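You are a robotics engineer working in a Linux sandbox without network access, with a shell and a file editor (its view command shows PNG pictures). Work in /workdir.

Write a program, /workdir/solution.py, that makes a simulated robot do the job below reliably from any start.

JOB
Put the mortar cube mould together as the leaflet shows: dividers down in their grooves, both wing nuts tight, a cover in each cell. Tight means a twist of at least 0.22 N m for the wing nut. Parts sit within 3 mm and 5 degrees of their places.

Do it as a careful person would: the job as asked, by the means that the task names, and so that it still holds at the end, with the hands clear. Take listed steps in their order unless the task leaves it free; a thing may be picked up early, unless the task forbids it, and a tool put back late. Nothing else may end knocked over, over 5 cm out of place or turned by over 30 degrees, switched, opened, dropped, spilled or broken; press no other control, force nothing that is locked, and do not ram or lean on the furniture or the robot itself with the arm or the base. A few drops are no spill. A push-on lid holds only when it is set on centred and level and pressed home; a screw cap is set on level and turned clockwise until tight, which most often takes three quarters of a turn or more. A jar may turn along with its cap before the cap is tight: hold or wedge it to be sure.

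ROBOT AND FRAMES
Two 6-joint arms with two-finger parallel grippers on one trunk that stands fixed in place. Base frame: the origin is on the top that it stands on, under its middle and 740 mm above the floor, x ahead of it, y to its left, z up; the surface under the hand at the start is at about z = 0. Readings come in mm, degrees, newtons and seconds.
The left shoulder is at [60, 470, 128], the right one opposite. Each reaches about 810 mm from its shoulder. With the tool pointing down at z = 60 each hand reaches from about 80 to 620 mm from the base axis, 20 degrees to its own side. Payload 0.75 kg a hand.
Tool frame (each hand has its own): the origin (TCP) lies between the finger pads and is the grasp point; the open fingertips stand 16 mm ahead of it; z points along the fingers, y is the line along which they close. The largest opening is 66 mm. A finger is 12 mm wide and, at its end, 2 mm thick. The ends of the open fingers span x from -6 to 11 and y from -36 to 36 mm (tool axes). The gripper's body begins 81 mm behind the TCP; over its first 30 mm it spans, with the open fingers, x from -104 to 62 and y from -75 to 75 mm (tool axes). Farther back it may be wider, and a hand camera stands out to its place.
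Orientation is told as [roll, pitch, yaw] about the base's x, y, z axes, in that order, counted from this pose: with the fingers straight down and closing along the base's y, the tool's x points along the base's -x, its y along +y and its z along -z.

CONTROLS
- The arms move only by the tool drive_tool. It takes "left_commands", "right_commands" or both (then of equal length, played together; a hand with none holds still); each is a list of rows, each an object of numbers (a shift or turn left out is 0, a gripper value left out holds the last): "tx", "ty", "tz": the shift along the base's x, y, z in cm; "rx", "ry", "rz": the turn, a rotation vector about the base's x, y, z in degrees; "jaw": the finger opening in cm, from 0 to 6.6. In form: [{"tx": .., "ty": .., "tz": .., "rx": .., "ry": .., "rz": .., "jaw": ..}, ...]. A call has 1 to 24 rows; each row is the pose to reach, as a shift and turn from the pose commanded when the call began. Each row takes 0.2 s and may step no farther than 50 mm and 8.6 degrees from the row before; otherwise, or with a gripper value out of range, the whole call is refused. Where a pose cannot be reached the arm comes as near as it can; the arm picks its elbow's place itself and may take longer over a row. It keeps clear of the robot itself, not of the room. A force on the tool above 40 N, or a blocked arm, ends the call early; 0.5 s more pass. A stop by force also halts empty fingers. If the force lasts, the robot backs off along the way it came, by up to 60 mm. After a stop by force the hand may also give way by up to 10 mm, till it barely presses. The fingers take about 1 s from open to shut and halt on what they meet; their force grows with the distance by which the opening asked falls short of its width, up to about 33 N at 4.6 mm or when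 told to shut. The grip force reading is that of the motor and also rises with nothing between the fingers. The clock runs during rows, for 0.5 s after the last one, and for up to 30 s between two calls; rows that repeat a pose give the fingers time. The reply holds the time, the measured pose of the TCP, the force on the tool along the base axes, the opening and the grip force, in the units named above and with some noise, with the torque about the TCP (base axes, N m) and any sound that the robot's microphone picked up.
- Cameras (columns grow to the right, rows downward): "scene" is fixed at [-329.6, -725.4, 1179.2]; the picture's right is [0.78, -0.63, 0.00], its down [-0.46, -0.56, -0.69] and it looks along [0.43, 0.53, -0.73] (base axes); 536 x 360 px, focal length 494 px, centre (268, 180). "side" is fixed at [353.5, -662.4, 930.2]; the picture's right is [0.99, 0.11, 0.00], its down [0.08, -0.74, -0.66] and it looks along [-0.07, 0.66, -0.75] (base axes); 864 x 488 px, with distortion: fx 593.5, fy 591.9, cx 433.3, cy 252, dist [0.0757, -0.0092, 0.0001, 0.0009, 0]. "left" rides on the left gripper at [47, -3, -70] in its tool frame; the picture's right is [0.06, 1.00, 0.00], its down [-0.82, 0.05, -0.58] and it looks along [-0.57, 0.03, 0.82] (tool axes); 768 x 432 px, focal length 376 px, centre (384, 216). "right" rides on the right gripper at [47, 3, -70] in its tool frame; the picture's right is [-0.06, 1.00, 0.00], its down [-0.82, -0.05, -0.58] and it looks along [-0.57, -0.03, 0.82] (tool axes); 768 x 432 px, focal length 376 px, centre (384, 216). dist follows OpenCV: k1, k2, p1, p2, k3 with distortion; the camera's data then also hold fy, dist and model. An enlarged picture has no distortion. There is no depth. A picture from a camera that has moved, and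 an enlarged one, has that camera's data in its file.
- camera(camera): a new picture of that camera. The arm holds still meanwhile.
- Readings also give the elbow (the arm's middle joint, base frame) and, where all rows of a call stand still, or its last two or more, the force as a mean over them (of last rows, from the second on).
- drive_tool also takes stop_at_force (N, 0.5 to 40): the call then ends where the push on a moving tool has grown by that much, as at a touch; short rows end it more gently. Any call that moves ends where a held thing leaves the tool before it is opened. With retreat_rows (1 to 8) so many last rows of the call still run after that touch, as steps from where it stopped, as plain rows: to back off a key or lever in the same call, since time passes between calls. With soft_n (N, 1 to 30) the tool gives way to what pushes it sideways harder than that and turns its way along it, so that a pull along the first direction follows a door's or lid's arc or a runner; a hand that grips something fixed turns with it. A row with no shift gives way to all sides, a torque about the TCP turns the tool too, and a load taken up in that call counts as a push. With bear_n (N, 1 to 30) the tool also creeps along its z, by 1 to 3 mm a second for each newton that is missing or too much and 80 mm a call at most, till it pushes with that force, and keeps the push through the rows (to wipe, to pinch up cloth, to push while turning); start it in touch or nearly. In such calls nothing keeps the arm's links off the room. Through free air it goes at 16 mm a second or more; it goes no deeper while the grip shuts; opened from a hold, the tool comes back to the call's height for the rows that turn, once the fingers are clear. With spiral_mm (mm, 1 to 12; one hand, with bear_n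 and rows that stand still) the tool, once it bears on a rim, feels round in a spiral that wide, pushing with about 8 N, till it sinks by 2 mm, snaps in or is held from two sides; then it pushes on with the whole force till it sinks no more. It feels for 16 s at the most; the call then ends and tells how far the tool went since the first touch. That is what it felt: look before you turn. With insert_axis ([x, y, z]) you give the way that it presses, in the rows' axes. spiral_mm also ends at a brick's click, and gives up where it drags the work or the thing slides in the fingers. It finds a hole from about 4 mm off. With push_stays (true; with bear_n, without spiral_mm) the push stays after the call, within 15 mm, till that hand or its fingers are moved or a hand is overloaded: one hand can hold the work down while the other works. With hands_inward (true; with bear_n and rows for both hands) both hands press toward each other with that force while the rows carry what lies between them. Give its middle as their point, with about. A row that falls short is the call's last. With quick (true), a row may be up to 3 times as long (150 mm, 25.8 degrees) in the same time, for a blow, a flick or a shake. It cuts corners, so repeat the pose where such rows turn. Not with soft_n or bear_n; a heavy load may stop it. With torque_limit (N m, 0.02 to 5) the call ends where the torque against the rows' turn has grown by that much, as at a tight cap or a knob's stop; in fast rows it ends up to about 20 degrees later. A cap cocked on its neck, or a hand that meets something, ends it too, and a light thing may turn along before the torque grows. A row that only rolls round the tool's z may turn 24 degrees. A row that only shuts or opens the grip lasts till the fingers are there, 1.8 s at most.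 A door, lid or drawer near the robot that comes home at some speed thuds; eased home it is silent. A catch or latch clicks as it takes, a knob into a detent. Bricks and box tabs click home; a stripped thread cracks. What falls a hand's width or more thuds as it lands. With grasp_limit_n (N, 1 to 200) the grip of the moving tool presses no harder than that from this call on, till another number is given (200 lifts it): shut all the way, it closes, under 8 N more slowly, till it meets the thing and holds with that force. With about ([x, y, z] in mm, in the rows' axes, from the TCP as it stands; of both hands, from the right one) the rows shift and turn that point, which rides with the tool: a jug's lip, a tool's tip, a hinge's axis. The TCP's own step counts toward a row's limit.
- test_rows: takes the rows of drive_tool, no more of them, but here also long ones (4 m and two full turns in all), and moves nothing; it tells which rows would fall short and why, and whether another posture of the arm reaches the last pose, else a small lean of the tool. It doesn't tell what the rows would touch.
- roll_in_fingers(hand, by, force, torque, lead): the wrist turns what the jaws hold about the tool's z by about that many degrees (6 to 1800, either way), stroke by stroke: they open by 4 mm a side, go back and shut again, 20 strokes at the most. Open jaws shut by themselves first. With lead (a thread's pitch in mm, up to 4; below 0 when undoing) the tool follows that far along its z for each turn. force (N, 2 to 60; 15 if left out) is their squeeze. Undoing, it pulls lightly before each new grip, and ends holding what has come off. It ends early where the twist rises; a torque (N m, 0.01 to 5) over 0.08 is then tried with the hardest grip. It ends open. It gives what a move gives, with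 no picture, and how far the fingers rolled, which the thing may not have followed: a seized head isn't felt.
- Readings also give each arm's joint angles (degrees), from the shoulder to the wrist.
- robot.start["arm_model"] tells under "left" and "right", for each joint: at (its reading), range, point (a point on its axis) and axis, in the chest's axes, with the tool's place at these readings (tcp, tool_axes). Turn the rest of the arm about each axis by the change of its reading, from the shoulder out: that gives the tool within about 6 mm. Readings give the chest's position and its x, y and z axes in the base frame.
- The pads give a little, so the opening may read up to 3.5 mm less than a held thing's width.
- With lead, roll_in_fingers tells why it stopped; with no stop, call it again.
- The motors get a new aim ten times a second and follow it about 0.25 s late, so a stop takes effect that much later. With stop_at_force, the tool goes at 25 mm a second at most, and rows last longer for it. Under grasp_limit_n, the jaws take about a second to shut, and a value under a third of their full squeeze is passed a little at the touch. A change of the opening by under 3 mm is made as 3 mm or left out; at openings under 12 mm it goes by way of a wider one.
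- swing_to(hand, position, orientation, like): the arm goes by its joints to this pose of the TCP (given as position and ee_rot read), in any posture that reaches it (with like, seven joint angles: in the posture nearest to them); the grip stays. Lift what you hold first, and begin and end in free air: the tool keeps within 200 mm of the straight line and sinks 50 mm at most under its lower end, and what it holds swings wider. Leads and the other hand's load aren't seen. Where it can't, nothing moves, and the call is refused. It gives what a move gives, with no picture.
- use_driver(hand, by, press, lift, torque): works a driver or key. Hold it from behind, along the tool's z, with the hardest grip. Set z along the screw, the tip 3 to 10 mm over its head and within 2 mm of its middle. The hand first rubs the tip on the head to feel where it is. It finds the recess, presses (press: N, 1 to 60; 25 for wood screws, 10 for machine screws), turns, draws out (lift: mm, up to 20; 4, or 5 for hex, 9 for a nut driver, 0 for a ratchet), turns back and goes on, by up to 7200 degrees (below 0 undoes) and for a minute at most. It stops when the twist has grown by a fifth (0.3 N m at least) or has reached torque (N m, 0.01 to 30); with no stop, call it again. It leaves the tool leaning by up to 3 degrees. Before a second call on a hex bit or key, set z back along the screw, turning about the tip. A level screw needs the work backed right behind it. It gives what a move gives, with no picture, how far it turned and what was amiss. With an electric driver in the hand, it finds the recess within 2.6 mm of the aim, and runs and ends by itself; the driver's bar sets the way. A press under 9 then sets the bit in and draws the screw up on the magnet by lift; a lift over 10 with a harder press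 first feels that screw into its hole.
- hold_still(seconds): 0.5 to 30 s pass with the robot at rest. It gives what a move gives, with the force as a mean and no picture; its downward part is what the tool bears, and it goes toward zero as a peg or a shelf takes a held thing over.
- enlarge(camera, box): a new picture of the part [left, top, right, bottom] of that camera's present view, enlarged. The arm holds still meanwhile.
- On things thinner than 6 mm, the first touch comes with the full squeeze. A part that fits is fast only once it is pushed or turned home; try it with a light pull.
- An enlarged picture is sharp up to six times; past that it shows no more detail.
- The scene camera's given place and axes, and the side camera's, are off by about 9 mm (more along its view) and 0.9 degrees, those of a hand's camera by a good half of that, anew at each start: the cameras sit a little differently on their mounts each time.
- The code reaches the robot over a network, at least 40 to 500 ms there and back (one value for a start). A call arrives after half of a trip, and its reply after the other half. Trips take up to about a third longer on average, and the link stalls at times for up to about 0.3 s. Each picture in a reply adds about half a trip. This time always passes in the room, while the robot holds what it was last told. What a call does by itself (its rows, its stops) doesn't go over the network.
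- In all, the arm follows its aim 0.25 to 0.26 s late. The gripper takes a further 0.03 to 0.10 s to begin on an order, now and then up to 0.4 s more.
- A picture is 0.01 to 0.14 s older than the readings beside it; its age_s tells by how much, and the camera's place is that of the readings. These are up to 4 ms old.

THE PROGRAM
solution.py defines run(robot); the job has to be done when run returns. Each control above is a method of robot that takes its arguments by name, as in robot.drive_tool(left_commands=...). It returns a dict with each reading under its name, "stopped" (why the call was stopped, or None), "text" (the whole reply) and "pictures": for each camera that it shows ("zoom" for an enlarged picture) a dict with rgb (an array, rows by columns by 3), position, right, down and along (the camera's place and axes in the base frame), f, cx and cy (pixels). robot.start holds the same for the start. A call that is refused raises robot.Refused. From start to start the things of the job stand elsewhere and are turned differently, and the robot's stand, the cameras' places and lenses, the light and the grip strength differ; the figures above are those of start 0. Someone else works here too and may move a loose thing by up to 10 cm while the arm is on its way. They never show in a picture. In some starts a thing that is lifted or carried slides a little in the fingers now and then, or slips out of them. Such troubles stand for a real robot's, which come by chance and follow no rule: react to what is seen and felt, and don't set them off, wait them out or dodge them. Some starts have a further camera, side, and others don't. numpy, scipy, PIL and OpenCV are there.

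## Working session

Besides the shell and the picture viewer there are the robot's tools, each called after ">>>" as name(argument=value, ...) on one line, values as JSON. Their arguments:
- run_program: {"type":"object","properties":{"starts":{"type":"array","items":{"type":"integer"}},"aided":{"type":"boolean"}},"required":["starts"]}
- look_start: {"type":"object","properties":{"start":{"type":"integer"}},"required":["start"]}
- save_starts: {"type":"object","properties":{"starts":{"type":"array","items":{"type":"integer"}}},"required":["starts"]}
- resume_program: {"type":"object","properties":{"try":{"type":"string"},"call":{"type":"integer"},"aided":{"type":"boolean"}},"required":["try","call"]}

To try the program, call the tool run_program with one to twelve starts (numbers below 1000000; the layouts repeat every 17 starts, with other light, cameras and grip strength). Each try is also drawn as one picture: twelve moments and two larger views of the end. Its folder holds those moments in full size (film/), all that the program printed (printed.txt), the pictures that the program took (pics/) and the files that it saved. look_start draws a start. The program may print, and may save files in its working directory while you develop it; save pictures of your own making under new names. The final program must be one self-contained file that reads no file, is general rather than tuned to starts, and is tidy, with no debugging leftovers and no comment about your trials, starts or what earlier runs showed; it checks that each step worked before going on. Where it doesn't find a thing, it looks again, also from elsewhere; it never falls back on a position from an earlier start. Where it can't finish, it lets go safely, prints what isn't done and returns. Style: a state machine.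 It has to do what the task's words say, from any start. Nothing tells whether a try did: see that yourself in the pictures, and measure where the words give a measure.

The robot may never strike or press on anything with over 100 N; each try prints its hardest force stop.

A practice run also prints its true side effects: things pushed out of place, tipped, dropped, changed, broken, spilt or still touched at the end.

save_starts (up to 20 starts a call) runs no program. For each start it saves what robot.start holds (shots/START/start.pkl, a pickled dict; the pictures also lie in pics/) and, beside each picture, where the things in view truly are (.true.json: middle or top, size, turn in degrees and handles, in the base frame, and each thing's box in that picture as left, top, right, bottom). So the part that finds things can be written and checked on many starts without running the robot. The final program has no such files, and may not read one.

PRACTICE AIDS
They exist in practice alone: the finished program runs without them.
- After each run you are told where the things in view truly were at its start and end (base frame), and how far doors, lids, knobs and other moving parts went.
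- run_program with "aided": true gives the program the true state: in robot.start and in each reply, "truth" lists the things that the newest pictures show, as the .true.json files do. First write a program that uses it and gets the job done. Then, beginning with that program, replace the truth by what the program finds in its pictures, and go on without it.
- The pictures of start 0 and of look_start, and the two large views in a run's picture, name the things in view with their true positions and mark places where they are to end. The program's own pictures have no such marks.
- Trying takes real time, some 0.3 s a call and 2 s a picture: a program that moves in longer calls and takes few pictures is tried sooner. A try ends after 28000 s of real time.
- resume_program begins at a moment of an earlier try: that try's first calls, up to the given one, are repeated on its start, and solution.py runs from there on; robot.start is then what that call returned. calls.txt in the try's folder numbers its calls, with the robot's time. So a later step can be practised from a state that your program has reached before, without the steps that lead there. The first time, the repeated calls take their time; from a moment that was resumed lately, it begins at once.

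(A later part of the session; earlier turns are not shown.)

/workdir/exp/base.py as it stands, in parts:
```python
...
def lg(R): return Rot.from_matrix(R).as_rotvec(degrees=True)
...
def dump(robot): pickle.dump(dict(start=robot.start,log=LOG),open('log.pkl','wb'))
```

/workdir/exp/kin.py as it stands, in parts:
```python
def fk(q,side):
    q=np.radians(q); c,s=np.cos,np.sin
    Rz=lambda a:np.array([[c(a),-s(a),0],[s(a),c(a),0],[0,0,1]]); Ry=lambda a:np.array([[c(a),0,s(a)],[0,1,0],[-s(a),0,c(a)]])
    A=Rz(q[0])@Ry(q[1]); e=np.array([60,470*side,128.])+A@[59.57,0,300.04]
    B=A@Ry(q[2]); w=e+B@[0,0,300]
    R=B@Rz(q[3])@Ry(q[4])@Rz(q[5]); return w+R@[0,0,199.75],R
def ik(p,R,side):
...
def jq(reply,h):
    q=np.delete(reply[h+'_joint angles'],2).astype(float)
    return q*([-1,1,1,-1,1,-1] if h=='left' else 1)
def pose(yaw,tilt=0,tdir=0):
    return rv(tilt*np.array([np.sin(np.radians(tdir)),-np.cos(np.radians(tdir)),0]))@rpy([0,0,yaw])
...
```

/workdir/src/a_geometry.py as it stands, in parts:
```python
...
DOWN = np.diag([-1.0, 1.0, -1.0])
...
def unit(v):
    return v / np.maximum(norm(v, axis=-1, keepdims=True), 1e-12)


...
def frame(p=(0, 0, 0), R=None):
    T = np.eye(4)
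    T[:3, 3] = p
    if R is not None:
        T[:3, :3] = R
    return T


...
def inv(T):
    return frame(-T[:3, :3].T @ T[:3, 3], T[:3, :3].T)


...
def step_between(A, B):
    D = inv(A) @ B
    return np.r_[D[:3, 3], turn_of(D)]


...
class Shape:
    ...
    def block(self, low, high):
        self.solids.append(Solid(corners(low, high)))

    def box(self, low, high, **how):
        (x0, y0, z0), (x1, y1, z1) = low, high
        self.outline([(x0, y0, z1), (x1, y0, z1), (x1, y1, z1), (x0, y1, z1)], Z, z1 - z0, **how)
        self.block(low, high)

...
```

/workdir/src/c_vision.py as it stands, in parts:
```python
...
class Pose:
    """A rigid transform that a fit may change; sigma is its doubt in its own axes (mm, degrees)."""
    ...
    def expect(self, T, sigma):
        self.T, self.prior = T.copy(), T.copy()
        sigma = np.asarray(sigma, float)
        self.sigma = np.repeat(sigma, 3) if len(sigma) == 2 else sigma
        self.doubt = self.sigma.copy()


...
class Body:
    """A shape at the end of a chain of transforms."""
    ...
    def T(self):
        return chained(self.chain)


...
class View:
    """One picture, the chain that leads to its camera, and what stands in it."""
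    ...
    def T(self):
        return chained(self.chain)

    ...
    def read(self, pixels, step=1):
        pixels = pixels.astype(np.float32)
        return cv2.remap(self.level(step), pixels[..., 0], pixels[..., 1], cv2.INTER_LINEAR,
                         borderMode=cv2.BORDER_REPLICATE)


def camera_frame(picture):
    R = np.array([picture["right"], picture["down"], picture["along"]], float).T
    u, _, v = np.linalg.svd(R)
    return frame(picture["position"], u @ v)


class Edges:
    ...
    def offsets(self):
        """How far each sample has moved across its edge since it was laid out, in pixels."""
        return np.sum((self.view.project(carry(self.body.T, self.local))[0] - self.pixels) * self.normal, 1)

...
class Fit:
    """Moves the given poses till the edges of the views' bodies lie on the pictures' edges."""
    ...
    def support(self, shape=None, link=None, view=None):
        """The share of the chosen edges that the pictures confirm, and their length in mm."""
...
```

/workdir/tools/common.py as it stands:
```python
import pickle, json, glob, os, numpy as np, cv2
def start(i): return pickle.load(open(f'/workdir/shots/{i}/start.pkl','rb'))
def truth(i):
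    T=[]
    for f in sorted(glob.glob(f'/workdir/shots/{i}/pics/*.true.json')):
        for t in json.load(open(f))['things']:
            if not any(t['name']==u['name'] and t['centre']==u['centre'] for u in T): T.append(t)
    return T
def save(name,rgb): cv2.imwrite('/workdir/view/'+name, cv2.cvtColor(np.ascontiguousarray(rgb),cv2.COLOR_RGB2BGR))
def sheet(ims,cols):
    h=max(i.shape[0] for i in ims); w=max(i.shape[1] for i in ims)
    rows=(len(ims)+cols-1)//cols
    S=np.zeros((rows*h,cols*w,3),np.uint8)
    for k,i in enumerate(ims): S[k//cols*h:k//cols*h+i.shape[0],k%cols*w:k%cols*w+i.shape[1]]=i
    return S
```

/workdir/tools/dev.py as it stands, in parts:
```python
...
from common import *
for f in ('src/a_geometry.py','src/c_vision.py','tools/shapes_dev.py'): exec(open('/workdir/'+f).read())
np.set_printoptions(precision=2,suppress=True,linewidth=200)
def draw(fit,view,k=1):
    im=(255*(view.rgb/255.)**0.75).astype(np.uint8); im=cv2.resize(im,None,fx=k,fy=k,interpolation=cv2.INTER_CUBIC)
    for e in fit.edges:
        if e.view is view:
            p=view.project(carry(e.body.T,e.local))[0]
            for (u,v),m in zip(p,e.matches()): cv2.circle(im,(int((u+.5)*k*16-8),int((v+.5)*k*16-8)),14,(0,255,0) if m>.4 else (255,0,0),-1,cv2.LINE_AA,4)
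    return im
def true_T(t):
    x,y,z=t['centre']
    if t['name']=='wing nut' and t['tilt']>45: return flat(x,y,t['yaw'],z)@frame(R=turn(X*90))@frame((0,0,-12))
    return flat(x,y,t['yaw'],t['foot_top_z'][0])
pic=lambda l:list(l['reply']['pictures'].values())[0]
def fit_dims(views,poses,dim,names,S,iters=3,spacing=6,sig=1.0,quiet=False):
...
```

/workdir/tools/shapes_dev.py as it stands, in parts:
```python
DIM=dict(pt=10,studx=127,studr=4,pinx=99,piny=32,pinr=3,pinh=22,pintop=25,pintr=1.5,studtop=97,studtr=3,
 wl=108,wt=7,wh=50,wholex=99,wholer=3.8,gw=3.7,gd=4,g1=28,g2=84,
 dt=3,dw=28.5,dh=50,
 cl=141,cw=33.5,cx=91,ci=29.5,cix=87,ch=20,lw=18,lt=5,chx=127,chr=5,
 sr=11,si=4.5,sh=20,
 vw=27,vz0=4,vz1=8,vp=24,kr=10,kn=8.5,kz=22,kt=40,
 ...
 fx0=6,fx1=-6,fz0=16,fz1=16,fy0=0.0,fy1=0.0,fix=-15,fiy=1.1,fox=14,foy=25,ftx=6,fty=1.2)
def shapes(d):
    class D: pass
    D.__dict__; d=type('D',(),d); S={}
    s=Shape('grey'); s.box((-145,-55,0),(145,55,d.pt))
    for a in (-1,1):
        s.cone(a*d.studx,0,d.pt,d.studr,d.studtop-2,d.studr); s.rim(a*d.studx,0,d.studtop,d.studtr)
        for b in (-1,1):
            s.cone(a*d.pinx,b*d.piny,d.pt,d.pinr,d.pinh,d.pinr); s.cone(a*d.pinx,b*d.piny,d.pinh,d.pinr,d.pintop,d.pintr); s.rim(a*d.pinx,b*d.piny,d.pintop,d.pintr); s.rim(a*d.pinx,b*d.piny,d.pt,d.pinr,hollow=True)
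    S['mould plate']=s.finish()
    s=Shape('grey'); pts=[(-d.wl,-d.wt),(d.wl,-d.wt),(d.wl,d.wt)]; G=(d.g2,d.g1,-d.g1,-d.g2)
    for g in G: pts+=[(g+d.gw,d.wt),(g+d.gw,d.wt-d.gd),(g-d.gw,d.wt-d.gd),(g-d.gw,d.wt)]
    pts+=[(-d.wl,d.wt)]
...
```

View /workdir/view/a.png

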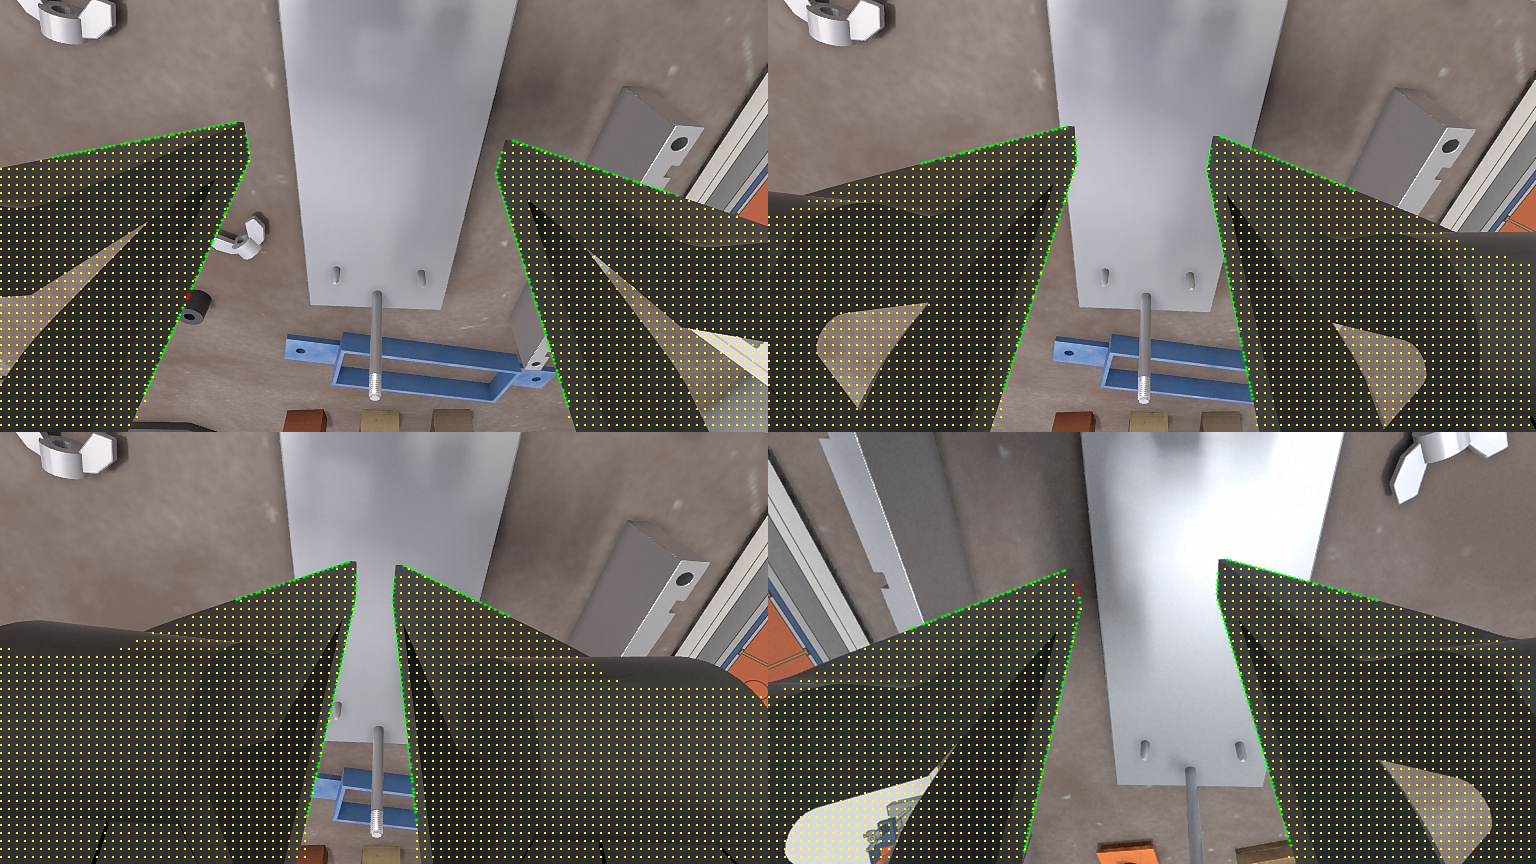

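```bash
cd /workdir/tools; cat > t3.py <<'EOF'
from dev import *
D=pickle.load(open('/workdir/runs/005_start2/log.pkl','rb')); D3=pickle.load(open('/workdir/runs/003_start2/log.pkl','rb'))
dim,mounts=pickle.load(open('/tmp/t2.pkl','rb')); M=pickle.load(open('/tmp/mount.pkl','rb')); mounts=dict(zip(('left','right'),mounts))
S=shapes(dim); tr=[t for t in truth(2) if t['name'] in S]
cams,Ts=pickle.load(open('/tmp/t1.pkl','rb'))
rpy=lambda a:Rotation.from_euler('xyz',a,degrees=True).as_matrix()@DOWN
B=[]
for t in tr:
    p=Pose(true_T(t),(.4,.4,0,0,0,.4) if t['name'] not in('wing nut','divider') else (.4,.4,.4,3,1,3)); b=Body(S[t['name']],p); b.name=t['name']; B.append(b)
b=Body(S['rack'],Pose(Ts[-1][1],(.5,.5,0,0,0,.5))); b.name='rack'; B.append(b)
views=[]
for cam in cams:
    cams[cam].expect(cams[cam].T,(1,.07))
    for l in [l for l in D['log'] if l.get('cam')==cam and l['tag']!='grip'][::2]+[l for l in D3['log'] if l.get('cam')==cam and l['tag']=='det']:
        v=View(pic(l),cams[cam]); v.bodies=B; views.append(v)
poses=list(cams.values())+[b.chain[0] for b in B]
f=Fit(views,poses,rounds=2,spacing=9)
for c in cams.values(): c.expect(c.T,(5,.3))
H=[];last=None;dm=[]
for l in D['log']:
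    if l['kind']=='move': last=l
    if l['kind']=='shot' and l['tag']=='cal':
        h=l['cam']; r=last['reply']; read=frame(r[h+'_position'],rpy(r[h+'_ee_rot']))
        dm.append((h,step_between(M[h],inv(read)@camera_frame(pic(l)))))
        p=Pose(camera_frame(pic(l))@inv(M[h]),(7,3)); v=View(pic(l),p,mounts[h]); v.bodies=B; v.screens=[Body(S['finger%d'%a],p,frame((0,a*33,0))) for a in (-1,1)]
        t=time.time(); g=Fit([v],[p],rounds=4); H.append(dict(h=h,view=v,pose=p,read=p.prior.copy(),sup=g.support(),doubt=p.doubt.copy(),move=last,dt=time.time()-t))
for h in M:
    d=np.array([x for k,x in dm if k==h]); print(h,'given mount',d.mean(0),d.std(0))
for x in H[::3]: print(x['h'],np.array(x['sup']),x['doubt'],step_between(x['read'],x['pose'].T),round(x['dt'],1))
good=[x for x in H if x['sup'][0]>.5 and x['doubt'][:3].max()<.5]; print(len(good))
use=good[::2]
for x in use: x['pose'].expect(x['pose'].T,(.7,.2))
names=[n for n in dim if n[0]!='f' and n not in ('studtop','wl','wh','dh','cl','sh','kt','ntop','rp')]
f=fit_dims(views+[x['view'] for x in use],poses+[x['pose'] for x in use],dim,names,S,4,spacing=9)
for b in B: print(b.name,np.array(f.support(link=b.chain[0])),step_between(b.chain[0].prior,b.T))
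for x in H:
    x['pose'].expect(x['pose'].T,(1,.3)) if x in good else x['pose'].expect(x['read'],(7,3))
    g=Fit([x['view']],[x['pose']],rounds=3); x['sup']=g.support(); x['doubt']=x['pose'].doubt; x['true']=x['pose'].T; x['fit']=g
k=np.argsort([-x['fit'].support(shape=S[n])[1] for n in ['cell cover'] for x in H])[:2].tolist()+np.argsort([-x['fit'].support(shape=S[n])[1] for n in ['mould plate'] for x in H])[:2].tolist()
save('a.png',sheet([draw(H[i]['fit'],H[i]['view']) for i in k],2))
pickle.dump(dict(dim=dim,H=[{k:x[k] for k in('h','read','true','sup','doubt','move')} for x in H],B=[(b.name,b.T) for b in B],cams={k:c.T for k,c in cams.items()}),open('/tmp/t3.pkl','wb'))
EOF
sed -i 's/if x in good else/if any(x is y for y in good) else/' t3.py; time python3 t3.py
```

```text
left given mount [ 0.21  0.01 -0.07 -0.   -0.05  0.07] [0.89 0.87 0.65 0.04 0.03 0.03]
right given mount [-0.01 -0.11 -0.08  0.01 -0.03  0.07] [0.9  0.62 0.48 0.03 0.03 0.03]
left [   0.75 2548.2 ] [0.13 0.13 0.11 0.03 0.04 0.02] [-0.04  8.15  2.44 -3.41  1.15  2.89] 0.2
left [   0.71 4814.46] [0.07 0.14 0.11 0.03 0.02 0.01] [-1.88 -0.03 -0.97 -3.25 -2.39  2.64] 0.3
left [   0.71 4019.96] [0.07 0.11 0.09 0.03 0.02 0.01] [ 7.52  4.39 -1.55  1.5   3.63  2.7 ] 0.2
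left [   0.75 4086.14] [0.05 0.08 0.09 0.02 0.02 0.01] [-10.98  -3.06  -4.19  -1.66  -3.32   2.2 ] 0.2
left [   0.74 2761.32] [0.07 0.14 0.09 0.04 0.03 0.02] [ 8.39  4.09 -2.01  2.16  3.5   2.45] 0.2
left [   0.72 2674.47] [0.07 0.15 0.08 0.04 0.02 0.02] [ 9.5   0.94 -1.69  3.59  2.34  2.61] 0.2
left [   0.69 3174.49] [0.1  0.07 0.09 0.01 0.04 0.02] [ 1.38 -6.51  0.13  3.16 -3.16  2.45] 0.2
left [   0.73 3133.3 ] [0.09 0.12 0.06 0.03 0.02 0.01] [ 5.75  9.09 -1.81  0.24  3.9   2.67] 0.2
left [   0.69 3740.93] [0.05 0.1  0.06 0.03 0.01 0.01] [-10.17   0.12  -1.38  -3.27  -2.13   2.38] 0.2
left [   0.72 3285.99] [0.06 0.08 0.12 0.02 0.02 0.01] [  0.62 -15.8   -0.68   2.97  -2.66   2.36] 0.2
left [   0.68 2876.38] [0.13 0.17 0.15 0.04 0.05 0.03] [ 7.68 -0.84  3.23  4.49  0.98  3.49] 0.2
left [   0.71 5467.13] [0.06 0.13 0.1  0.03 0.02 0.01] [-4.96 -1.23 -1.33 -2.86 -2.82  2.64] 0.2
left [   0.7  4545.66] [0.09 0.15 0.12 0.03 0.03 0.02] [12.51  4.3  -0.66  2.94  2.86  2.95] 0.2
left [   0.67 4480.88] [0.07 0.12 0.11 0.03 0.02 0.01] [14.22  2.44  0.39  3.03  2.64  3.63] 0.2
left [   0.81 1902.04] [0.16 0.21 0.15 0.05 0.04 0.02] [-13.18  -2.46  -1.26  -2.52  -3.02   2.83] 0.1
right [   0.76 4254.53] [0.06 0.1  0.08 0.03 0.02 0.01] [-3.75 -2.1   0.18  2.98  1.57  2.46] 0.2
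right [   0.85 1982.72] [0.17 0.16 0.12 0.06 0.05 0.03] [-3.32  1.55  0.05  3.21 -2.57  1.7 ] 0.1
right [   0.85 3313.8 ] [0.08 0.12 0.12 0.04 0.03 0.01] [ 0.3  -4.42  0.69 -0.69  3.49  2.27] 0.2
right [   0.82 2253.43] [0.15 0.2  0.11 0.05 0.04 0.02] [ 2.9   2.44  0.23 -3.06 -2.63  2.46] 0.1
right [   0.75 5509.73] [0.06 0.11 0.1  0.03 0.02 0.01] [-4.53 -0.71  0.81  3.34  1.05  2.6 ] 0.3
right [   0.85 1469.55] [0.15 0.27 0.32 0.12 0.08 0.04] [-4.64  2.62 -1.53  2.67 -3.92  3.18] 0.1
right [   0.79 3635.05] [0.07 0.12 0.13 0.03 0.03 0.01] [-1.24 -2.71  0.24  2.86  1.72  1.53] 0.2
right [   0.75 3721.78] [0.06 0.12 0.11 0.03 0.03 0.02] [-1.17 -3.94 -0.26  0.79  3.62  1.91] 0.2
right [   0.6  2880.99] [0.09 0.12 0.11 0.03 0.03 0.02] [ 0.77  4.07  2.27  4.27 -2.3   2.01] 0.2
right [   0.77 2420.57] [0.1  0.14 0.09 0.04 0.03 0.02] [ 2.82  2.91  0.09 -2.07 -3.53  2.47] 0.2
right [   0.88 2114.6 ] [0.14 0.26 0.19 0.08 0.05 0.03] [-1.33 -0.5  -2.68 -2.38  2.96  2.56] 0.1
right [   0.8  2421.47] [0.14 0.23 0.13 0.06 0.04 0.03] [ 3.06 -0.56 -0.62 -2.89 -3.49  2.33] 0.1
right [   0.77 2510.05] [0.18 0.2  0.18 0.05 0.06 0.02] [ 1.4   2.49  1.   -0.64 -4.47  2.08] 0.1
right [   0.77 1926.32] [0.13 0.22 0.18 0.09 0.04 0.03] [ 4.34  3.22  2.52 -1.15  1.37  1.8 ] 0.1
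right [   0.78 3181.41] [0.11 0.18 0.13 0.04 0.03 0.02] [-5.81  0.98 -1.94  3.72  0.8   3.67] 0.2
89
pt=13.18(0.02) studx=126.53(0.02) studr=3.94(0.02) pinx=99.41(0.02) piny=32.14(0.01) pinr=2.80(0.01) pinh=23.64(0.12) pintop=27.77(0.05) pintr=1.13(0.02) studtr=3.08(0.02) wt=6.93(0.01) wholex=99.34(0.03) wholer=3.34(0.02) gw=3.60(0.01) gd=3.91(0.02) g1=28.11(0.02) g2=84.30(0.02) dt=2.66(0.01) dw=28.33(0.02) cw=33.53(0.01) cx=89.76(0.02) ci=29.68(0.01) cix=85.96(0.02) ch=19.60(0.03) lw=17.97(0.02) lt=5.67(0.04) chx=126.54(0.04) chr=4.63(0.03) sr=10.96(0.02) si=4.19(0.03) vw=26.73(0.01) vz0=6.84(0.05) vz1=9.68(0.03) vp=23.31(0.03) kr=10.30(0.02) kn=6.82(0.34) kz=10.31(0.89) nr=8.94(0.03) nh=12.80(0.04) ni=4.08(0.04) nt=0.26(0.03) na=3.02(0.05) nbx=15.94(0.06) nbz=6.38(0.07) ncz=14.71(0.07) nw=21.94(0.02) ndx=14.28(0.04) nez=14.61(0.11) nrt=8.21(0.04) rl=69.95(0.02) rw=34.88(0.01) rb=4.94(0.05) rt=15.48(0.04) rs=4.05(0.02)
mould plate [    0.82 28726.84] [-0.46  0.48  0.    0.    0.    0.22]
mould wall [    0.86 15473.3 ] [-0.71  0.53  0.    0.    0.    0.19]
mould wall [    0.87 15587.94] [-1.11 -0.4   0.    0.    0.   -0.32]
divider [   0.73 1304.37] [-0.96  0.13 -0.32  0.09  0.1   0.32]
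divider [   0.77 1690.78] [-0.83 -0.03 -0.28  0.02 -0.02  0.26]
divider [   0.77 2117.4 ] [-1.05 -0.13 -0.24  0.06  0.38  0.23]
divider [   0.81 2574.12] [-0.85 -0.33 -0.31  0.04  0.19  0.25]
filling collar [    0.91 25638.48] [ 0.54  1.21  0.    0.    0.   -0.03]
spacer [   0.94 2232.01] [0.98 0.34 0.   0.   0.   0.  ]
spacer [   0.93 1788.75] [-0.43 -1.6   0.    0.    0.    0.  ]
cell cover [   0.77 6620.23] [0.14 0.76 0.   0.   0.   0.34]
cell cover [   0.78 2762.73] [-0.57 -0.76  0.    0.    0.    0.12]
cell cover [   0.77 2173.59] [-0.24  1.6   0.    0.    0.   -0.27]
wing nut [   0.89 4017.92] [ 0.75  0.46 -0.76 -2.24  0.2   0.11]
wing nut [   0.87 4306.78] [ 0.78  0.64 -0.41 -2.23 -0.15 -0.08]
rack [    0.87 11094.69] [-1.21  0.14  0.    0.    0.   -0.04]Traceback (most recent call last):
  File "/workdir/tools/t3.py", line 38, in <module>
    g=Fit([x['view']],[x['pose']],rounds=3); x['sup']=g.support(); x['doubt']=x['pose'].doubt; x['true']=x['pose'].T; x['fit']=g
  File "<string>", line 204, in __init__
  File "<string>", line 117, in __init__
  File "<string>", line 196, in edges_for
    a = empty(shape, dtype, order, device=device)
ValueError: negative dimensions are not allowed

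real	2m42.507s
user	4m24.226s
sys	0m10.396s
```

View /workdir/view/a.png

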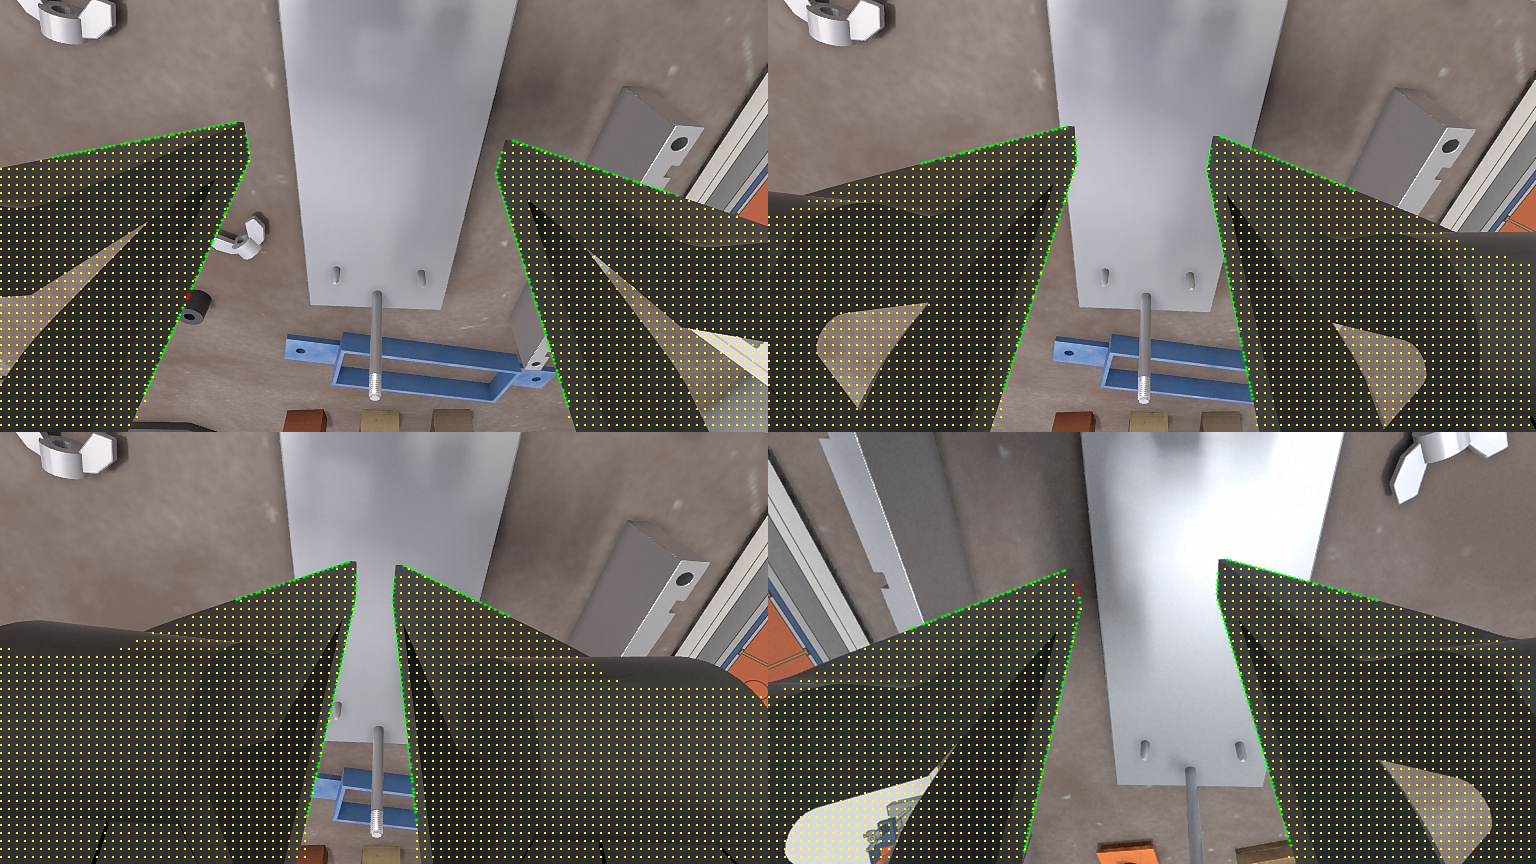

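```bash
cd /workdir/tools; python3 - <<'EOF'
s=open('shapes_dev.py').read()
a=s.index('DIM=');b=s.index('def shapes')
s=s[:a]+"""DIM=dict(px=145,py=55,pt=12.4,studx=126,studr=3.95,pinx=99,piny=32,pinr=2.8,pinh=23.5,pintop=27,pintr=1.2,studtop=97,studtr=3.1,
 wl=108,wt=6.95,wh=50,wholex=99,wholer=3.4,gw=3.6,gd=3.9,g1=28,g2=84,
 dt=2.8,dw=28.3,dh=50,
 cl=141,cw=33.4,cx=89.5,ci=29.5,cix=85.6,ch=19.8,lw=18,lt=5.8,chx=126,chr=4.7,
 sr=11,si=4.3,sh=20,
 vw=26.7,vz0=6.8,vz1=9.7,vp=23.3,kr=10.2,kn=8.5,kz=24,kt=40,
 nr=9,nh=13,ni=4,nt=1.6,na=3,nbx=15.5,nbz=6,ncz=14.5,nw=22,ntop=24,ndx=14.3,nez=13,nrt=8.3,
 rl=70,rw=34.9,rb=5.5,rt=15.5,rp=36.001,rs=4,
 fx0=9,fx1=-0.7,fz0=16,fz1=16,fy0=0.0,fy1=0.0,fix=-23.17,fiy=6.14,fox=18.4,foy=21.5,ftx=9.13,fty=1.87)
"""+s[b:]
s=s.replace("s.box((-145,-55,0),(145,55,d.pt))","s.box((-d.px,-d.py,0),(d.px,d.py,d.pt))")
open('shapes_dev.py','w').write(s)
s=open('t3.py').read()
s=s.replace("S=shapes(dim);","dim=dict(DIM); S=shapes(dim);")
s=s.replace("""names=[n for n in dim if n[0]!='f' and n not in ('studtop','wl','wh','dh','cl','sh','kt','ntop','rp')]""","names='px py pt studtop wl wh cl cx cix ch lt pintop pinh sh vz1 vz0 kt'.split()").replace("names,S,4,spacing=9)","names,S,2,spacing=12)").replace("for x in H[::3]: print","for x in H[:0]: print").replace("for b in B: print(b.name,np.array","for b in []: print(b.name,np.array")
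open('t3.py','w').write(s)
EOF
export OMP_NUM_THREADS=1; time python3 t3.py
cat > t4.py <<'EOF'
from dev import *
exec(open('/workdir/exp/base.py').read()); exec(open('/workdir/exp/kin.py').read())
from scipy.optimize import least_squares
R=pickle.load(open('/tmp/t3.pkl','rb'))
def joints(q,sd):
    q=np.radians(q); c,s=np.cos,np.sin
    Rz=lambda a:np.array([[c(a),-s(a),0],[s(a),c(a),0],[0,0,1]]); Ry=lambda a:np.array([[c(a),0,s(a)],[0,1,0],[-s(a),0,c(a)]])
    o=np.array([60,470*sd,128.]); A=Rz(q[0])@Ry(q[1]); e=o+A@[59.57,0,300.04]; B=A@Ry(q[2]); w=e+B@[0,0,300]; C=B@Rz(q[3]); Rr=C@Ry(q[4])@Rz(q[5])
    return o,e,w,A,B,C,Rr
for h,sd in (('left',1),('right',-1)):
    H=[x for x in R['H'] if x['h']==h and x['sup'][0]>.6]
    rows=[]
    for x in H:
        r=x['move']['reply']; q=ik(np.array(r[h+'_position']),rpy(r[h+'_ee_rot']),sd); q2=ik(x['read'][:3,3],x['read'][:3,:3],sd); qt=ik(x['true'][:3,3],x['true'][:3,:3],sd); qj=jq(r,h)
        rows.append((q,q2,qt,qj)); 
    q,q2,qt,qj=np.array(rows).transpose(1,0,2)
    print(h,'read-joint',(q-qj).mean(0),(q-qj).std(0),'cam-joint',(q2-qj).mean(0),(q2-qj).std(0))
    print('true-read',(qt-q).mean(0),(qt-q).std(0),(qt-q2).std(0),(qt-qj).std(0))
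    o=np.argsort(q[:,1])
    for i in o[::3]: print(q[i],qt[i]-q[i])
EOF
python3 t4.py
```

```text
left given mount [ 0.21  0.01 -0.07 -0.   -0.05  0.07] [0.89 0.87 0.65 0.04 0.03 0.03]
right given mount [-0.01 -0.11 -0.08  0.01 -0.03  0.07] [0.9  0.62 0.48 0.03 0.03 0.03]
90
px=144.43(0.02) py=54.44(0.01) pt=13.34(0.03) studtop=97.37(0.05) wl=107.87(0.02) wh=49.42(0.02) cl=140.94(0.04) cx=89.41(0.03) cix=85.58(0.03) ch=19.43(0.03) lt=5.48(0.04) pintop=27.70(0.05) pinh=25.01(0.30) sh=19.81(0.05) vz1=9.66(0.03) vz0=6.64(0.05) kt=39.79(0.04)
left read-joint [-0.01 -0.    0.    0.   -0.   -0.05] [0.05 0.05 0.06 0.06 0.07 0.06] cam-joint [ 0.21 -0.06  0.08 -0.02 -0.03  0.25] [0.06 0.1  0.13 0.07 0.07 0.06]
true-read [-0.42 -1.85  2.24 -1.76 -3.89  2.53] [0.58 0.32 0.67 0.32 0.47 0.63] [0.56 0.38 0.66 0.34 0.46 0.63] [0.59 0.32 0.66 0.35 0.48 0.65]
[-40.18 -17.42 114.69 -10.26  74.55  32.43] [-0.58 -1.89  1.53 -1.9  -3.37  2.42]
[-48.55 -14.86 111.29  -6.01 100.44 -20.72] [-0.98 -1.91  1.6  -2.23 -3.62  1.91]
[-22.55  -8.85 109.31  -0.07  81.34 144.27] [-0.01 -2.16  2.17 -1.83 -3.24  2.94]
[ -5.57  -5.58 107.48   6.88  75.41  74.67] [ 0.81 -2.11  2.27 -2.23 -3.57  3.91]
[ -42.56   -3.97  106.67    0.75   78.73 -123.32] [-0.57 -1.97  2.04 -1.61 -3.6   2.29]
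[-65.83   0.19  92.8    0.25  87.14 -71.24] [-1.06 -1.4   1.63 -1.47 -3.94  1.89]
[-26.61   1.99 105.54 -23.45  77.17 -22.77] [ 0.06 -2.15  2.6  -2.02 -4.34  3.25]
[-31.75   2.41  94.04  -0.7   85.02  75.23] [-0.11 -2.01  2.33 -2.1  -3.7   2.83]
[-52.91   4.6   91.21   0.67  85.71 -91.27] [-0.75 -1.73  1.99 -1.5  -3.87  2.13]
[ -43.9     7.03   90.56    0.64   84.88 -154.18] [-0.67 -1.99  2.48 -1.45 -3.92  2.26]
[-54.2   10.74  81.12  -0.66  90.92  64.59] [-0.6  -1.67  2.14 -1.95 -3.91  2.37]
[-63.47  12.26  88.67  -0.18  79.43 -26.04] [-0.81 -1.42  1.97 -1.62 -4.31  2.17]
[ -29.84   15.38   85.78    0.72   81.29 -138.28] [-0.02 -2.18  3.03 -1.58 -4.27  2.89]
[-47.42  19.8   78.99  -0.78  81.85  39.49] [-0.36 -1.83  2.64 -2.   -4.35  2.63]
[-46.1   29.58  56.97   1.15  99.3  151.68] [-0.35 -2.17  3.55 -1.76 -4.49  2.59]
real	1m43.532s
user	1m38.545s
sys	0m4.717s
Traceback (most recent call last):
  File "/workdir/tools/t4.py", line 16, in <module>
    q,q2,qt,qj=np.array(rows).transpose(1,0,2)
               ~~~~~~~~^^^^^^
ValueError: setting an array element with a sequence. The requested array has an inhomogeneous shape after 2 dimensions. The detected shape was (45, 4) + inhomogeneous part.
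```

```bash
cd /workdir/tools; cat > t4.py <<'EOF'
from dev import *
exec(open('/workdir/exp/base.py').read()); exec(open('/workdir/exp/kin.py').read())
from scipy.optimize import least_squares
R=pickle.load(open('/tmp/t3.pkl','rb'))
def joints(q,sd):
    q=np.radians(q); c,s=np.cos,np.sin
    Rz=lambda a:np.array([[c(a),-s(a),0],[s(a),c(a),0],[0,0,1]]); Ry=lambda a:np.array([[c(a),0,s(a)],[0,1,0],[-s(a),0,c(a)]])
    o=np.array([60,470*sd,128.]); A=Rz(q[0])@Ry(q[1]); e=o+A@[59.57,0,300.04]; B=A@Ry(q[2]); w=e+B@[0,0,300]; C=B@Rz(q[3]); Rr=C@Ry(q[4])@Rz(q[5])
    return np.array([o,o,e,w,w,w]),np.array([Z,A[:,1],A[:,1],B[:,2],C[:,1],Rr[:,2]]),Rr
def feats(q,sd,e):
    O,A,Rr=joints(q,sd); p=O[3]+Rr[:,2]*199.75
    J=np.r_[np.radians(np.cross(A,p-O)).T,A.T]
    ms=[(0.8,O[0]*.35+O[2]*.65,2),(0.75,O[2]*.45+O[3]*.55,3),(0.8,O[3]+Rr@[-12,0,85],6)]
    tau=np.array([sum(m*9.81*np.cross(c-O[j],-Z)@A[j]/1000 for m,c,k in ms if j<k) for j in range(6)])
    F={}
    F['off']=J*3; F['grav']=J*tau*[0,1,1,1,1,1]; F['scale']=J*(q-[-45*sd,0,90,0,85,0])/50
    F['sin']=np.c_[J*np.sin(np.radians(q)),J*np.cos(np.radians(q))]; F['sin2']=np.c_[J*np.sin(np.radians(2*q)),J*np.cos(np.radians(2*q))]*.5
    F['base']=np.c_[np.eye(6)[:,:3]*5,np.r_[np.radians(np.cross(np.eye(3),p-O[0])).T,np.eye(3)]*.5]
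    F['basexy']=np.eye(6)[:,:2]*5
    F['mount']=np.block([[Rr*2,0*Rr],[0*Rr,Rr*.5]]); F['len']=np.r_[np.c_[unit(O[2]-O[0]),unit(O[3]-O[2])]*3,np.zeros((3,2))]
    F['fric']=J*np.tanh(e/.3)*.3
    return F,tau
for h,sd in (('left',1),('right',-1)):
    H=[x for x in R['H'] if x['h']==h and x['sup'][0]>.6]
    Fs=[];ys=[];qs=[]
    for x in H:
        r=x['move']['reply']; q=jq(r,h); q2=ik(np.array(r[h+'_position']),rpy(r[h+'_ee_rot']),sd)
        if q2 is None: continue
        q=(q+q2)/2; qc=ik(x['move']['p']+([0,0,0] if sd>0 else [15,0,0]),x['move']['R'],sd)
        if qc is None: qc=q
        q0=q+(np.array([-.4,-1.85,2.2,-1.8,-3.9,2.5]) if sd>0 else 0)
        p,Rr=fk(q0,sd); Fs.append(feats(q,sd,q-qc-[0,.7,0,0,0,0])[0]); qs.append(q)
        ys.append(np.r_[x['true'][:3,3]-p,lg(x['true'][:3,:3]@Rr.T)])
    y=np.array(ys); W=1/np.array([.3,.3,.3,.1,.1,.1])
    for use in ('off','off mount','off mount grav','off mount grav basexy','off mount grav base','off mount grav scale','off mount grav sin','off mount grav base len','off mount grav base scale','off mount grav base sin','off mount grav base sin sin2','off mount grav base fric','off mount grav base sin fric'):
        A=np.array([np.hstack([F[k] for k in use.split()]) for F in Fs]); res=[]
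        for i in range(len(y)):
            m=np.arange(len(y))!=i; a=(A[m]*W[:,None]).reshape(-1,A.shape[2]); x=np.linalg.solve(a.T@a+np.eye(a.shape[1]),a.T@(y[m]*W).ravel()); res.append(y[i]-A[i]@x)
        print(h,use.ljust(32),np.std(res,0))
        if use in('off mount grav base','off mount grav base fric'): print(x)
EOF
python3 t4.py
```

```text
left off                              [0.8  2.9  1.86 0.25 0.22 0.06]
left off mount                        [1.04 2.8  1.79 0.14 0.11 0.05]
left off mount grav                   [0.87 2.56 0.59 0.37 0.22 0.07]
left off mount grav basexy            [0.25 0.19 0.28 0.08 0.06 0.04]
left off mount grav base              [0.25 0.18 0.24 0.04 0.05 0.04]
[ 0.28  0.67 -0.62  0.02  0.11  0.29 -0.32 -0.02  0.1   0.28 -0.41  0.05  0.    0.01 -0.05 -0.04  0.06 -0.05 -2.26  0.41  0.26 -0.42 -0.39  0.05]
left off mount grav scale             [0.87 1.43 0.61 0.24 0.21 0.31]
left off mount grav sin               [0.82 1.4  0.58 0.24 0.21 0.31]
left off mount grav base len          [0.24 0.19 0.24 0.04 0.05 0.04]
left off mount grav base scale        [0.24 0.18 0.23 0.04 0.05 0.04]
left off mount grav base sin          [0.25 0.19 0.23 0.05 0.05 0.04]
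left off mount grav base sin sin2     [0.25 0.2  0.24 0.05 0.05 0.04]
left off mount grav base fric         [0.24 0.16 0.23 0.04 0.05 0.04]
[ 0.28  0.68 -0.65  0.02  0.12  0.29 -0.26  0.03  0.09  0.27 -0.39  0.05  0.    0.01 -0.04 -0.05  0.04 -0.02 -2.27  0.4   0.23 -0.41 -0.38  0.05 -0.12 -0.04 -0.04  0.04  0.02 -0.04]
left off mount grav base sin fric     [0.24 0.18 0.23 0.05 0.05 0.04]
right off                              [0.87 0.71 0.26 0.16 0.19 0.03]
right off mount                        [0.59 0.35 0.24 0.06 0.06 0.04]
right off mount grav                   [0.57 0.36 0.27 0.07 0.06 0.04]
right off mount grav basexy            [0.2  0.24 0.27 0.05 0.06 0.03]
right off mount grav base              [0.18 0.22 0.21 0.05 0.05 0.04]
[ 0.33  0.06  0.09 -1.1  -0.18  1.09 -0.36  0.01 -0.03 -0.3  -0.43  0.18  0.    0.   -0.09  0.06  0.19 -0.2  -0.43  0.46  0.12 -0.3  -0.08  0.05]
right off mount grav scale             [0.46 0.45 0.27 0.07 0.07 0.04]
right off mount grav sin               [0.46 0.46 0.26 0.07 0.07 0.04]
right off mount grav base len          [0.18 0.23 0.21 0.05 0.05 0.04]
right off mount grav base scale        [0.18 0.22 0.22 0.05 0.05 0.03]
right off mount grav base sin          [0.19 0.22 0.22 0.05 0.05 0.03]
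right off mount grav base sin sin2     [0.19 0.22 0.2  0.05 0.05 0.03]
right off mount grav base fric         [0.18 0.22 0.23 0.05 0.05 0.03]
[ 0.33  0.06  0.08 -1.1  -0.18  1.09 -0.33  0.   -0.04 -0.3  -0.43  0.18  0.   -0.   -0.08  0.01  0.16 -0.19 -0.43  0.45  0.14 -0.31 -0.08  0.05 -0.03 -0.03 -0.04 -0.01  0.    0.05]
right off mount grav base sin fric     [0.19 0.21 0.23 0.05 0.05 0.03]
```

```bash
cd /workdir
cat > exp/e3.py <<'EOF'
class Both:
    def __init__(s,robot):
        s.r=robot; s.q={h:ik(np.array(robot.start[h+'_position']),rpy(robot.start[h+'_ee_rot']),sd) for h,sd in (('left',1),('right',-1))}; s.log=[]
    def play(s,rows,tag,**kw):
        cmd={}
        for h,sd in (('left',1),('right',-1)):
            p0,Ra=fk(s.q[h],sd); out=[]
            for row in rows:
                p,R=fk(row[h],sd); out.append(dict(zip(('tx','ty','tz','rx','ry','rz'),map(float,np.r_[(p-p0)/10,lg(R@Ra.T)]))))
            cmd[h+'_commands']=out
        r=s.r.drive_tool(**cmd,**kw); s.q={h:v.copy() for h,v in rows[-1].items()}; s.note(r,tag)
    def note(s,r,tag): s.log.append(dict(tag=tag,q={h:v.copy() for h,v in s.q.items()},r={k:v for k,v in r.items() if k!='text'}))
    def go(s,q,tag,n=None):
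        n=n or int(np.ceil(max(np.abs(q[h]-s.q[h]).max() for h in q)/3))
        q0=s.q
        rows=[{h:q0[h]+(q[h]-q0[h])*(k+1)/n for h in q} for k in range(n)]
        for k in range(0,n,24): s.play(rows[k:k+24],tag)
def run(robot):
    B=Both(robot)
    for step in (3,4,5,6,8):
        p0,Ra=fk(B.q['right'],-1); rows=[]
        for k in range(1,7):
            p,R=fk(B.q['right']+[k*step,0,0,0,0,0],-1); rows.append(dict(zip(('tx','ty','tz','rx','ry','rz'),map(float,np.r_[(p-p0)/10,lg(R@Ra.T)]))))
        print(step,robot.test_rows(right_commands=rows)['text'][:300])
    for name,(x,y,z) in (('far',(400,120,160)),('near',(280,260,160))):
        c={h:ik(np.array([x,y*sd,z],float),pose(-60*sd),sd) for h,sd in (('left',1),('right',-1))}
        B.go(c,name+' go')
        for k in range(12): B.go(c,name+' zero',1)
        for k in range(4): B.note(robot.hold_still(seconds=10),name+' hold')
        sg=np.array([1,1,-1,1,1,1])
        for a in list(np.arange(1,19))+list(np.arange(17,-19,-1))+list(np.arange(-17,1)):
            B.go({h:c[h]+a*0.15*sg for h in c},name+' stair',1)
        for k in range(8): B.note(robot.hold_still(seconds=2),name+' creep')
        for k in range(3): B.note(robot.hold_still(seconds=15),name+' creep')
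        for off in (1.5,-1.5,.5,0):
            A=np.array([.7,1.5,1.3,1.2,1.2,.9])
            B.play([{h:c[h]+off+A*(1-k/26)*(-1)**(k//2)*(k<23) for h in c} for k in range(24)],name+' dither')
            B.note(robot.hold_still(seconds=5),name+' after')
    pickle.dump(B.log,open('log.pkl','wb'))
EOF
cat exp/base.py exp/kin.py exp/e3.py > solution.py
```

```text
(no output)
```

>>> run_program(starts=[2,5])

```text
start 2: the program crashed; ended at 194 s after 106 calls; force stops 0; side effects: none; picture: runs/006_start2/film.png
truly, at the start (base frame, mm): mould plate middle [345.0, 42.0, 49.0], turned 88.0 degrees; mould wall middle [493.0, 240.0, 25.0], turned -100.0 degrees; mould wall middle [475.0, -25.0, 25.0], turned 87.0 degrees; divider middle [231.0, 402.0, 31.0], turned -71.0 degrees; divider middle [243.0, 368.0, 31.0], turned -71.0 degrees; divider middle [255.0, 334.0, 31.0], turned -71.0 degrees; divider middle [267.0, 300.0, 31.0], turned -71.0 degrees; filling collar middle [391.0, -209.0, 10.0], turned 169.0 degrees; spacer middle [230.0, 215.0, 10.0], turned 120.0 degrees; spacer middle [186.0, -112.0, 10.0], turned -54.0 degrees; cell cover middle [403.0, 310.0, 20.0], turned 8.0 degrees; cell cover middle [269.0, 485.0, 20.0], turned -111.0 degrees; cell cover middle [448.0, 521.0, 20.0], turned -17.0 degrees; wing nut middle [242.0, -32.0, 9.0], turned -150.0 degrees; wing nut middle [189.0, 114.0, 9.0], turned 159.0 degrees; pier brick middle [438.0, -359.0, 17.0], turned 93.0 degrees
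truly, at the end (base frame, mm): mould plate middle [345.0, 42.0, 49.0], turned 88.0 degrees; mould wall middle [493.0, 240.0, 25.0], turned -100.0 degrees; mould wall middle [475.0, -25.0, 25.0], turned 87.0 degrees; divider middle [231.0, 402.0, 31.0], turned -71.0 degrees; divider middle [243.0, 368.0, 31.0], turned -71.0 degrees; divider middle [255.0, 334.0, 31.0], turned -71.0 degrees; divider middle [267.0, 300.0, 31.0], turned -71.0 degrees; filling collar middle [391.0, -209.0, 10.0], turned 169.0 degrees; spacer middle [230.0, 215.0, 10.0], turned 120.0 degrees; spacer middle [186.0, -112.0, 10.0], turned -54.0 degrees; cell cover middle [403.0, 310.0, 20.0], turned 8.0 degrees; cell cover middle [269.0, 485.0, 20.0], turned -111.0 degrees; cell cover middle [448.0, 521.0, 20.0], turned -17.0 degrees; wing nut middle [242.0, -32.0, 9.0], turned -150.0 degrees; wing nut middle [189.0, 114.0, 9.0], turned 159.0 degrees; leaflet middle [641.0, 134.0, 133.0], turned -90.0 degrees
3 every row is in reach
4 every row is in reach
5 every row is in reach
6 every row is in reach
8 every row is in reach
Traceback (most recent call last):
  File "solution.py", line 105, in run
    B.play([{h:c[h]+off+A*(1-k/26)*(-1)**(k//2)*(k<23) for h in c} for k in range(24)],name+' dither')
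    ~~~~~~^^^^^^^^^^^^^^^^^^^^^^^^^^^^^^^^^^^^^^^^^^^^^^^^^^^^^^^^^^^^^^^^^^^^^^^^^^^^^^^^^^^^^^^^^^^^
  File "solution.py", line 79, in play
    r=s.r.drive_tool(**cmd,**kw); s.q={h:v.copy() for h,v in rows[-1].items()}; s.note(r,tag)
Refused: row 1 steps farther than a row can; nothing moved

start 5: the program crashed; ended at 203 s after 106 calls; force stops 0; side effects: none; picture: runs/006_start5/film.png
truly, at the start (base frame, mm): mould plate middle [350.0, 113.0, 49.0], turned -88.0 degrees; mould wall middle [476.0, 132.0, 25.0], turned 74.0 degrees; mould wall middle [189.0, 149.0, 25.0], turned 98.0 degrees; divider middle [269.0, 404.0, 31.0], turned -94.0 degrees; divider middle [266.0, 368.0, 31.0], turned -94.0 degrees; divider middle [264.0, 332.0, 31.0], turned -94.0 degrees; divider middle [261.0, 297.0, 31.0], turned -94.0 degrees; filling collar middle [377.0, -190.0, 10.0], turned 0.0 degrees; spacer middle [65.0, 225.0, 10.0], turned 165.0 degrees; spacer middle [256.0, -289.0, 10.0], turned -63.0 degrees; cell cover middle [365.0, 359.0, 20.0], turned 50.0 degrees; cell cover middle [333.0, 531.0, 20.0], turned 25.0 degrees; cell cover middle [492.0, 368.0, 20.0], turned 143.0 degrees; wing nut middle [111.0, 33.0, 9.0], turned -1.0 degrees; wing nut middle [180.0, -32.0, 9.0], turned -66.0 degrees; pier brick middle [438.0, -359.0, 17.0], turned 93.0 degrees
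truly, at the end (base frame, mm): mould plate middle [350.0, 113.0, 49.0], turned -88.0 degrees; mould wall middle [476.0, 132.0, 25.0], turned 74.0 degrees; mould wall middle [189.0, 149.0, 25.0], turned 98.0 degrees; divider middle [269.0, 404.0, 31.0], turned -94.0 degrees; divider middle [266.0, 368.0, 31.0], turned -94.0 degrees; divider middle [264.0, 332.0, 31.0], turned -94.0 degrees; divider middle [261.0, 297.0, 31.0], turned -94.0 degrees; filling collar middle [377.0, -190.0, 10.0], turned 0.0 degrees; spacer middle [65.0, 225.0, 10.0], turned 165.0 degrees; spacer middle [256.0, -289.0, 10.0], turned -63.0 degrees; cell cover middle [365.0, 359.0, 20.0], turned 50.0 degrees; cell cover middle [333.0, 531.0, 20.0], turned 25.0 degrees; cell cover middle [492.0, 368.0, 20.0], turned 143.0 degrees; wing nut middle [111.0, 33.0, 9.0], turned -1.0 degrees; wing nut middle [180.0, -32.0, 9.0], turned -66.0 degrees; leaflet middle [637.0, 96.0, 133.0], turned -93.0 degrees
3 every row is in reach
4 every row is in reach
5 every row is in reach
6 every row is in reach
8 every row is in reach
Traceback (most recent call last):
  File "solution.py", line 105, in run
    B.play([{h:c[h]+off+A*(1-k/26)*(-1)**(k//2)*(k<23) for h in c} for k in range(24)],name+' dither')
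    ~~~~~~^^^^^^^^^^^^^^^^^^^^^^^^^^^^^^^^^^^^^^^^^^^^^^^^^^^^^^^^^^^^^^^^^^^^^^^^^^^^^^^^^^^^^^^^^^^^
  File "solution.py", line 79, in play
    r=s.r.drive_tool(**cmd,**kw); s.q={h:v.copy() for h,v in rows[-1].items()}; s.note(r,tag)
Refused: row 1 steps farther than a row can; nothing moved
```

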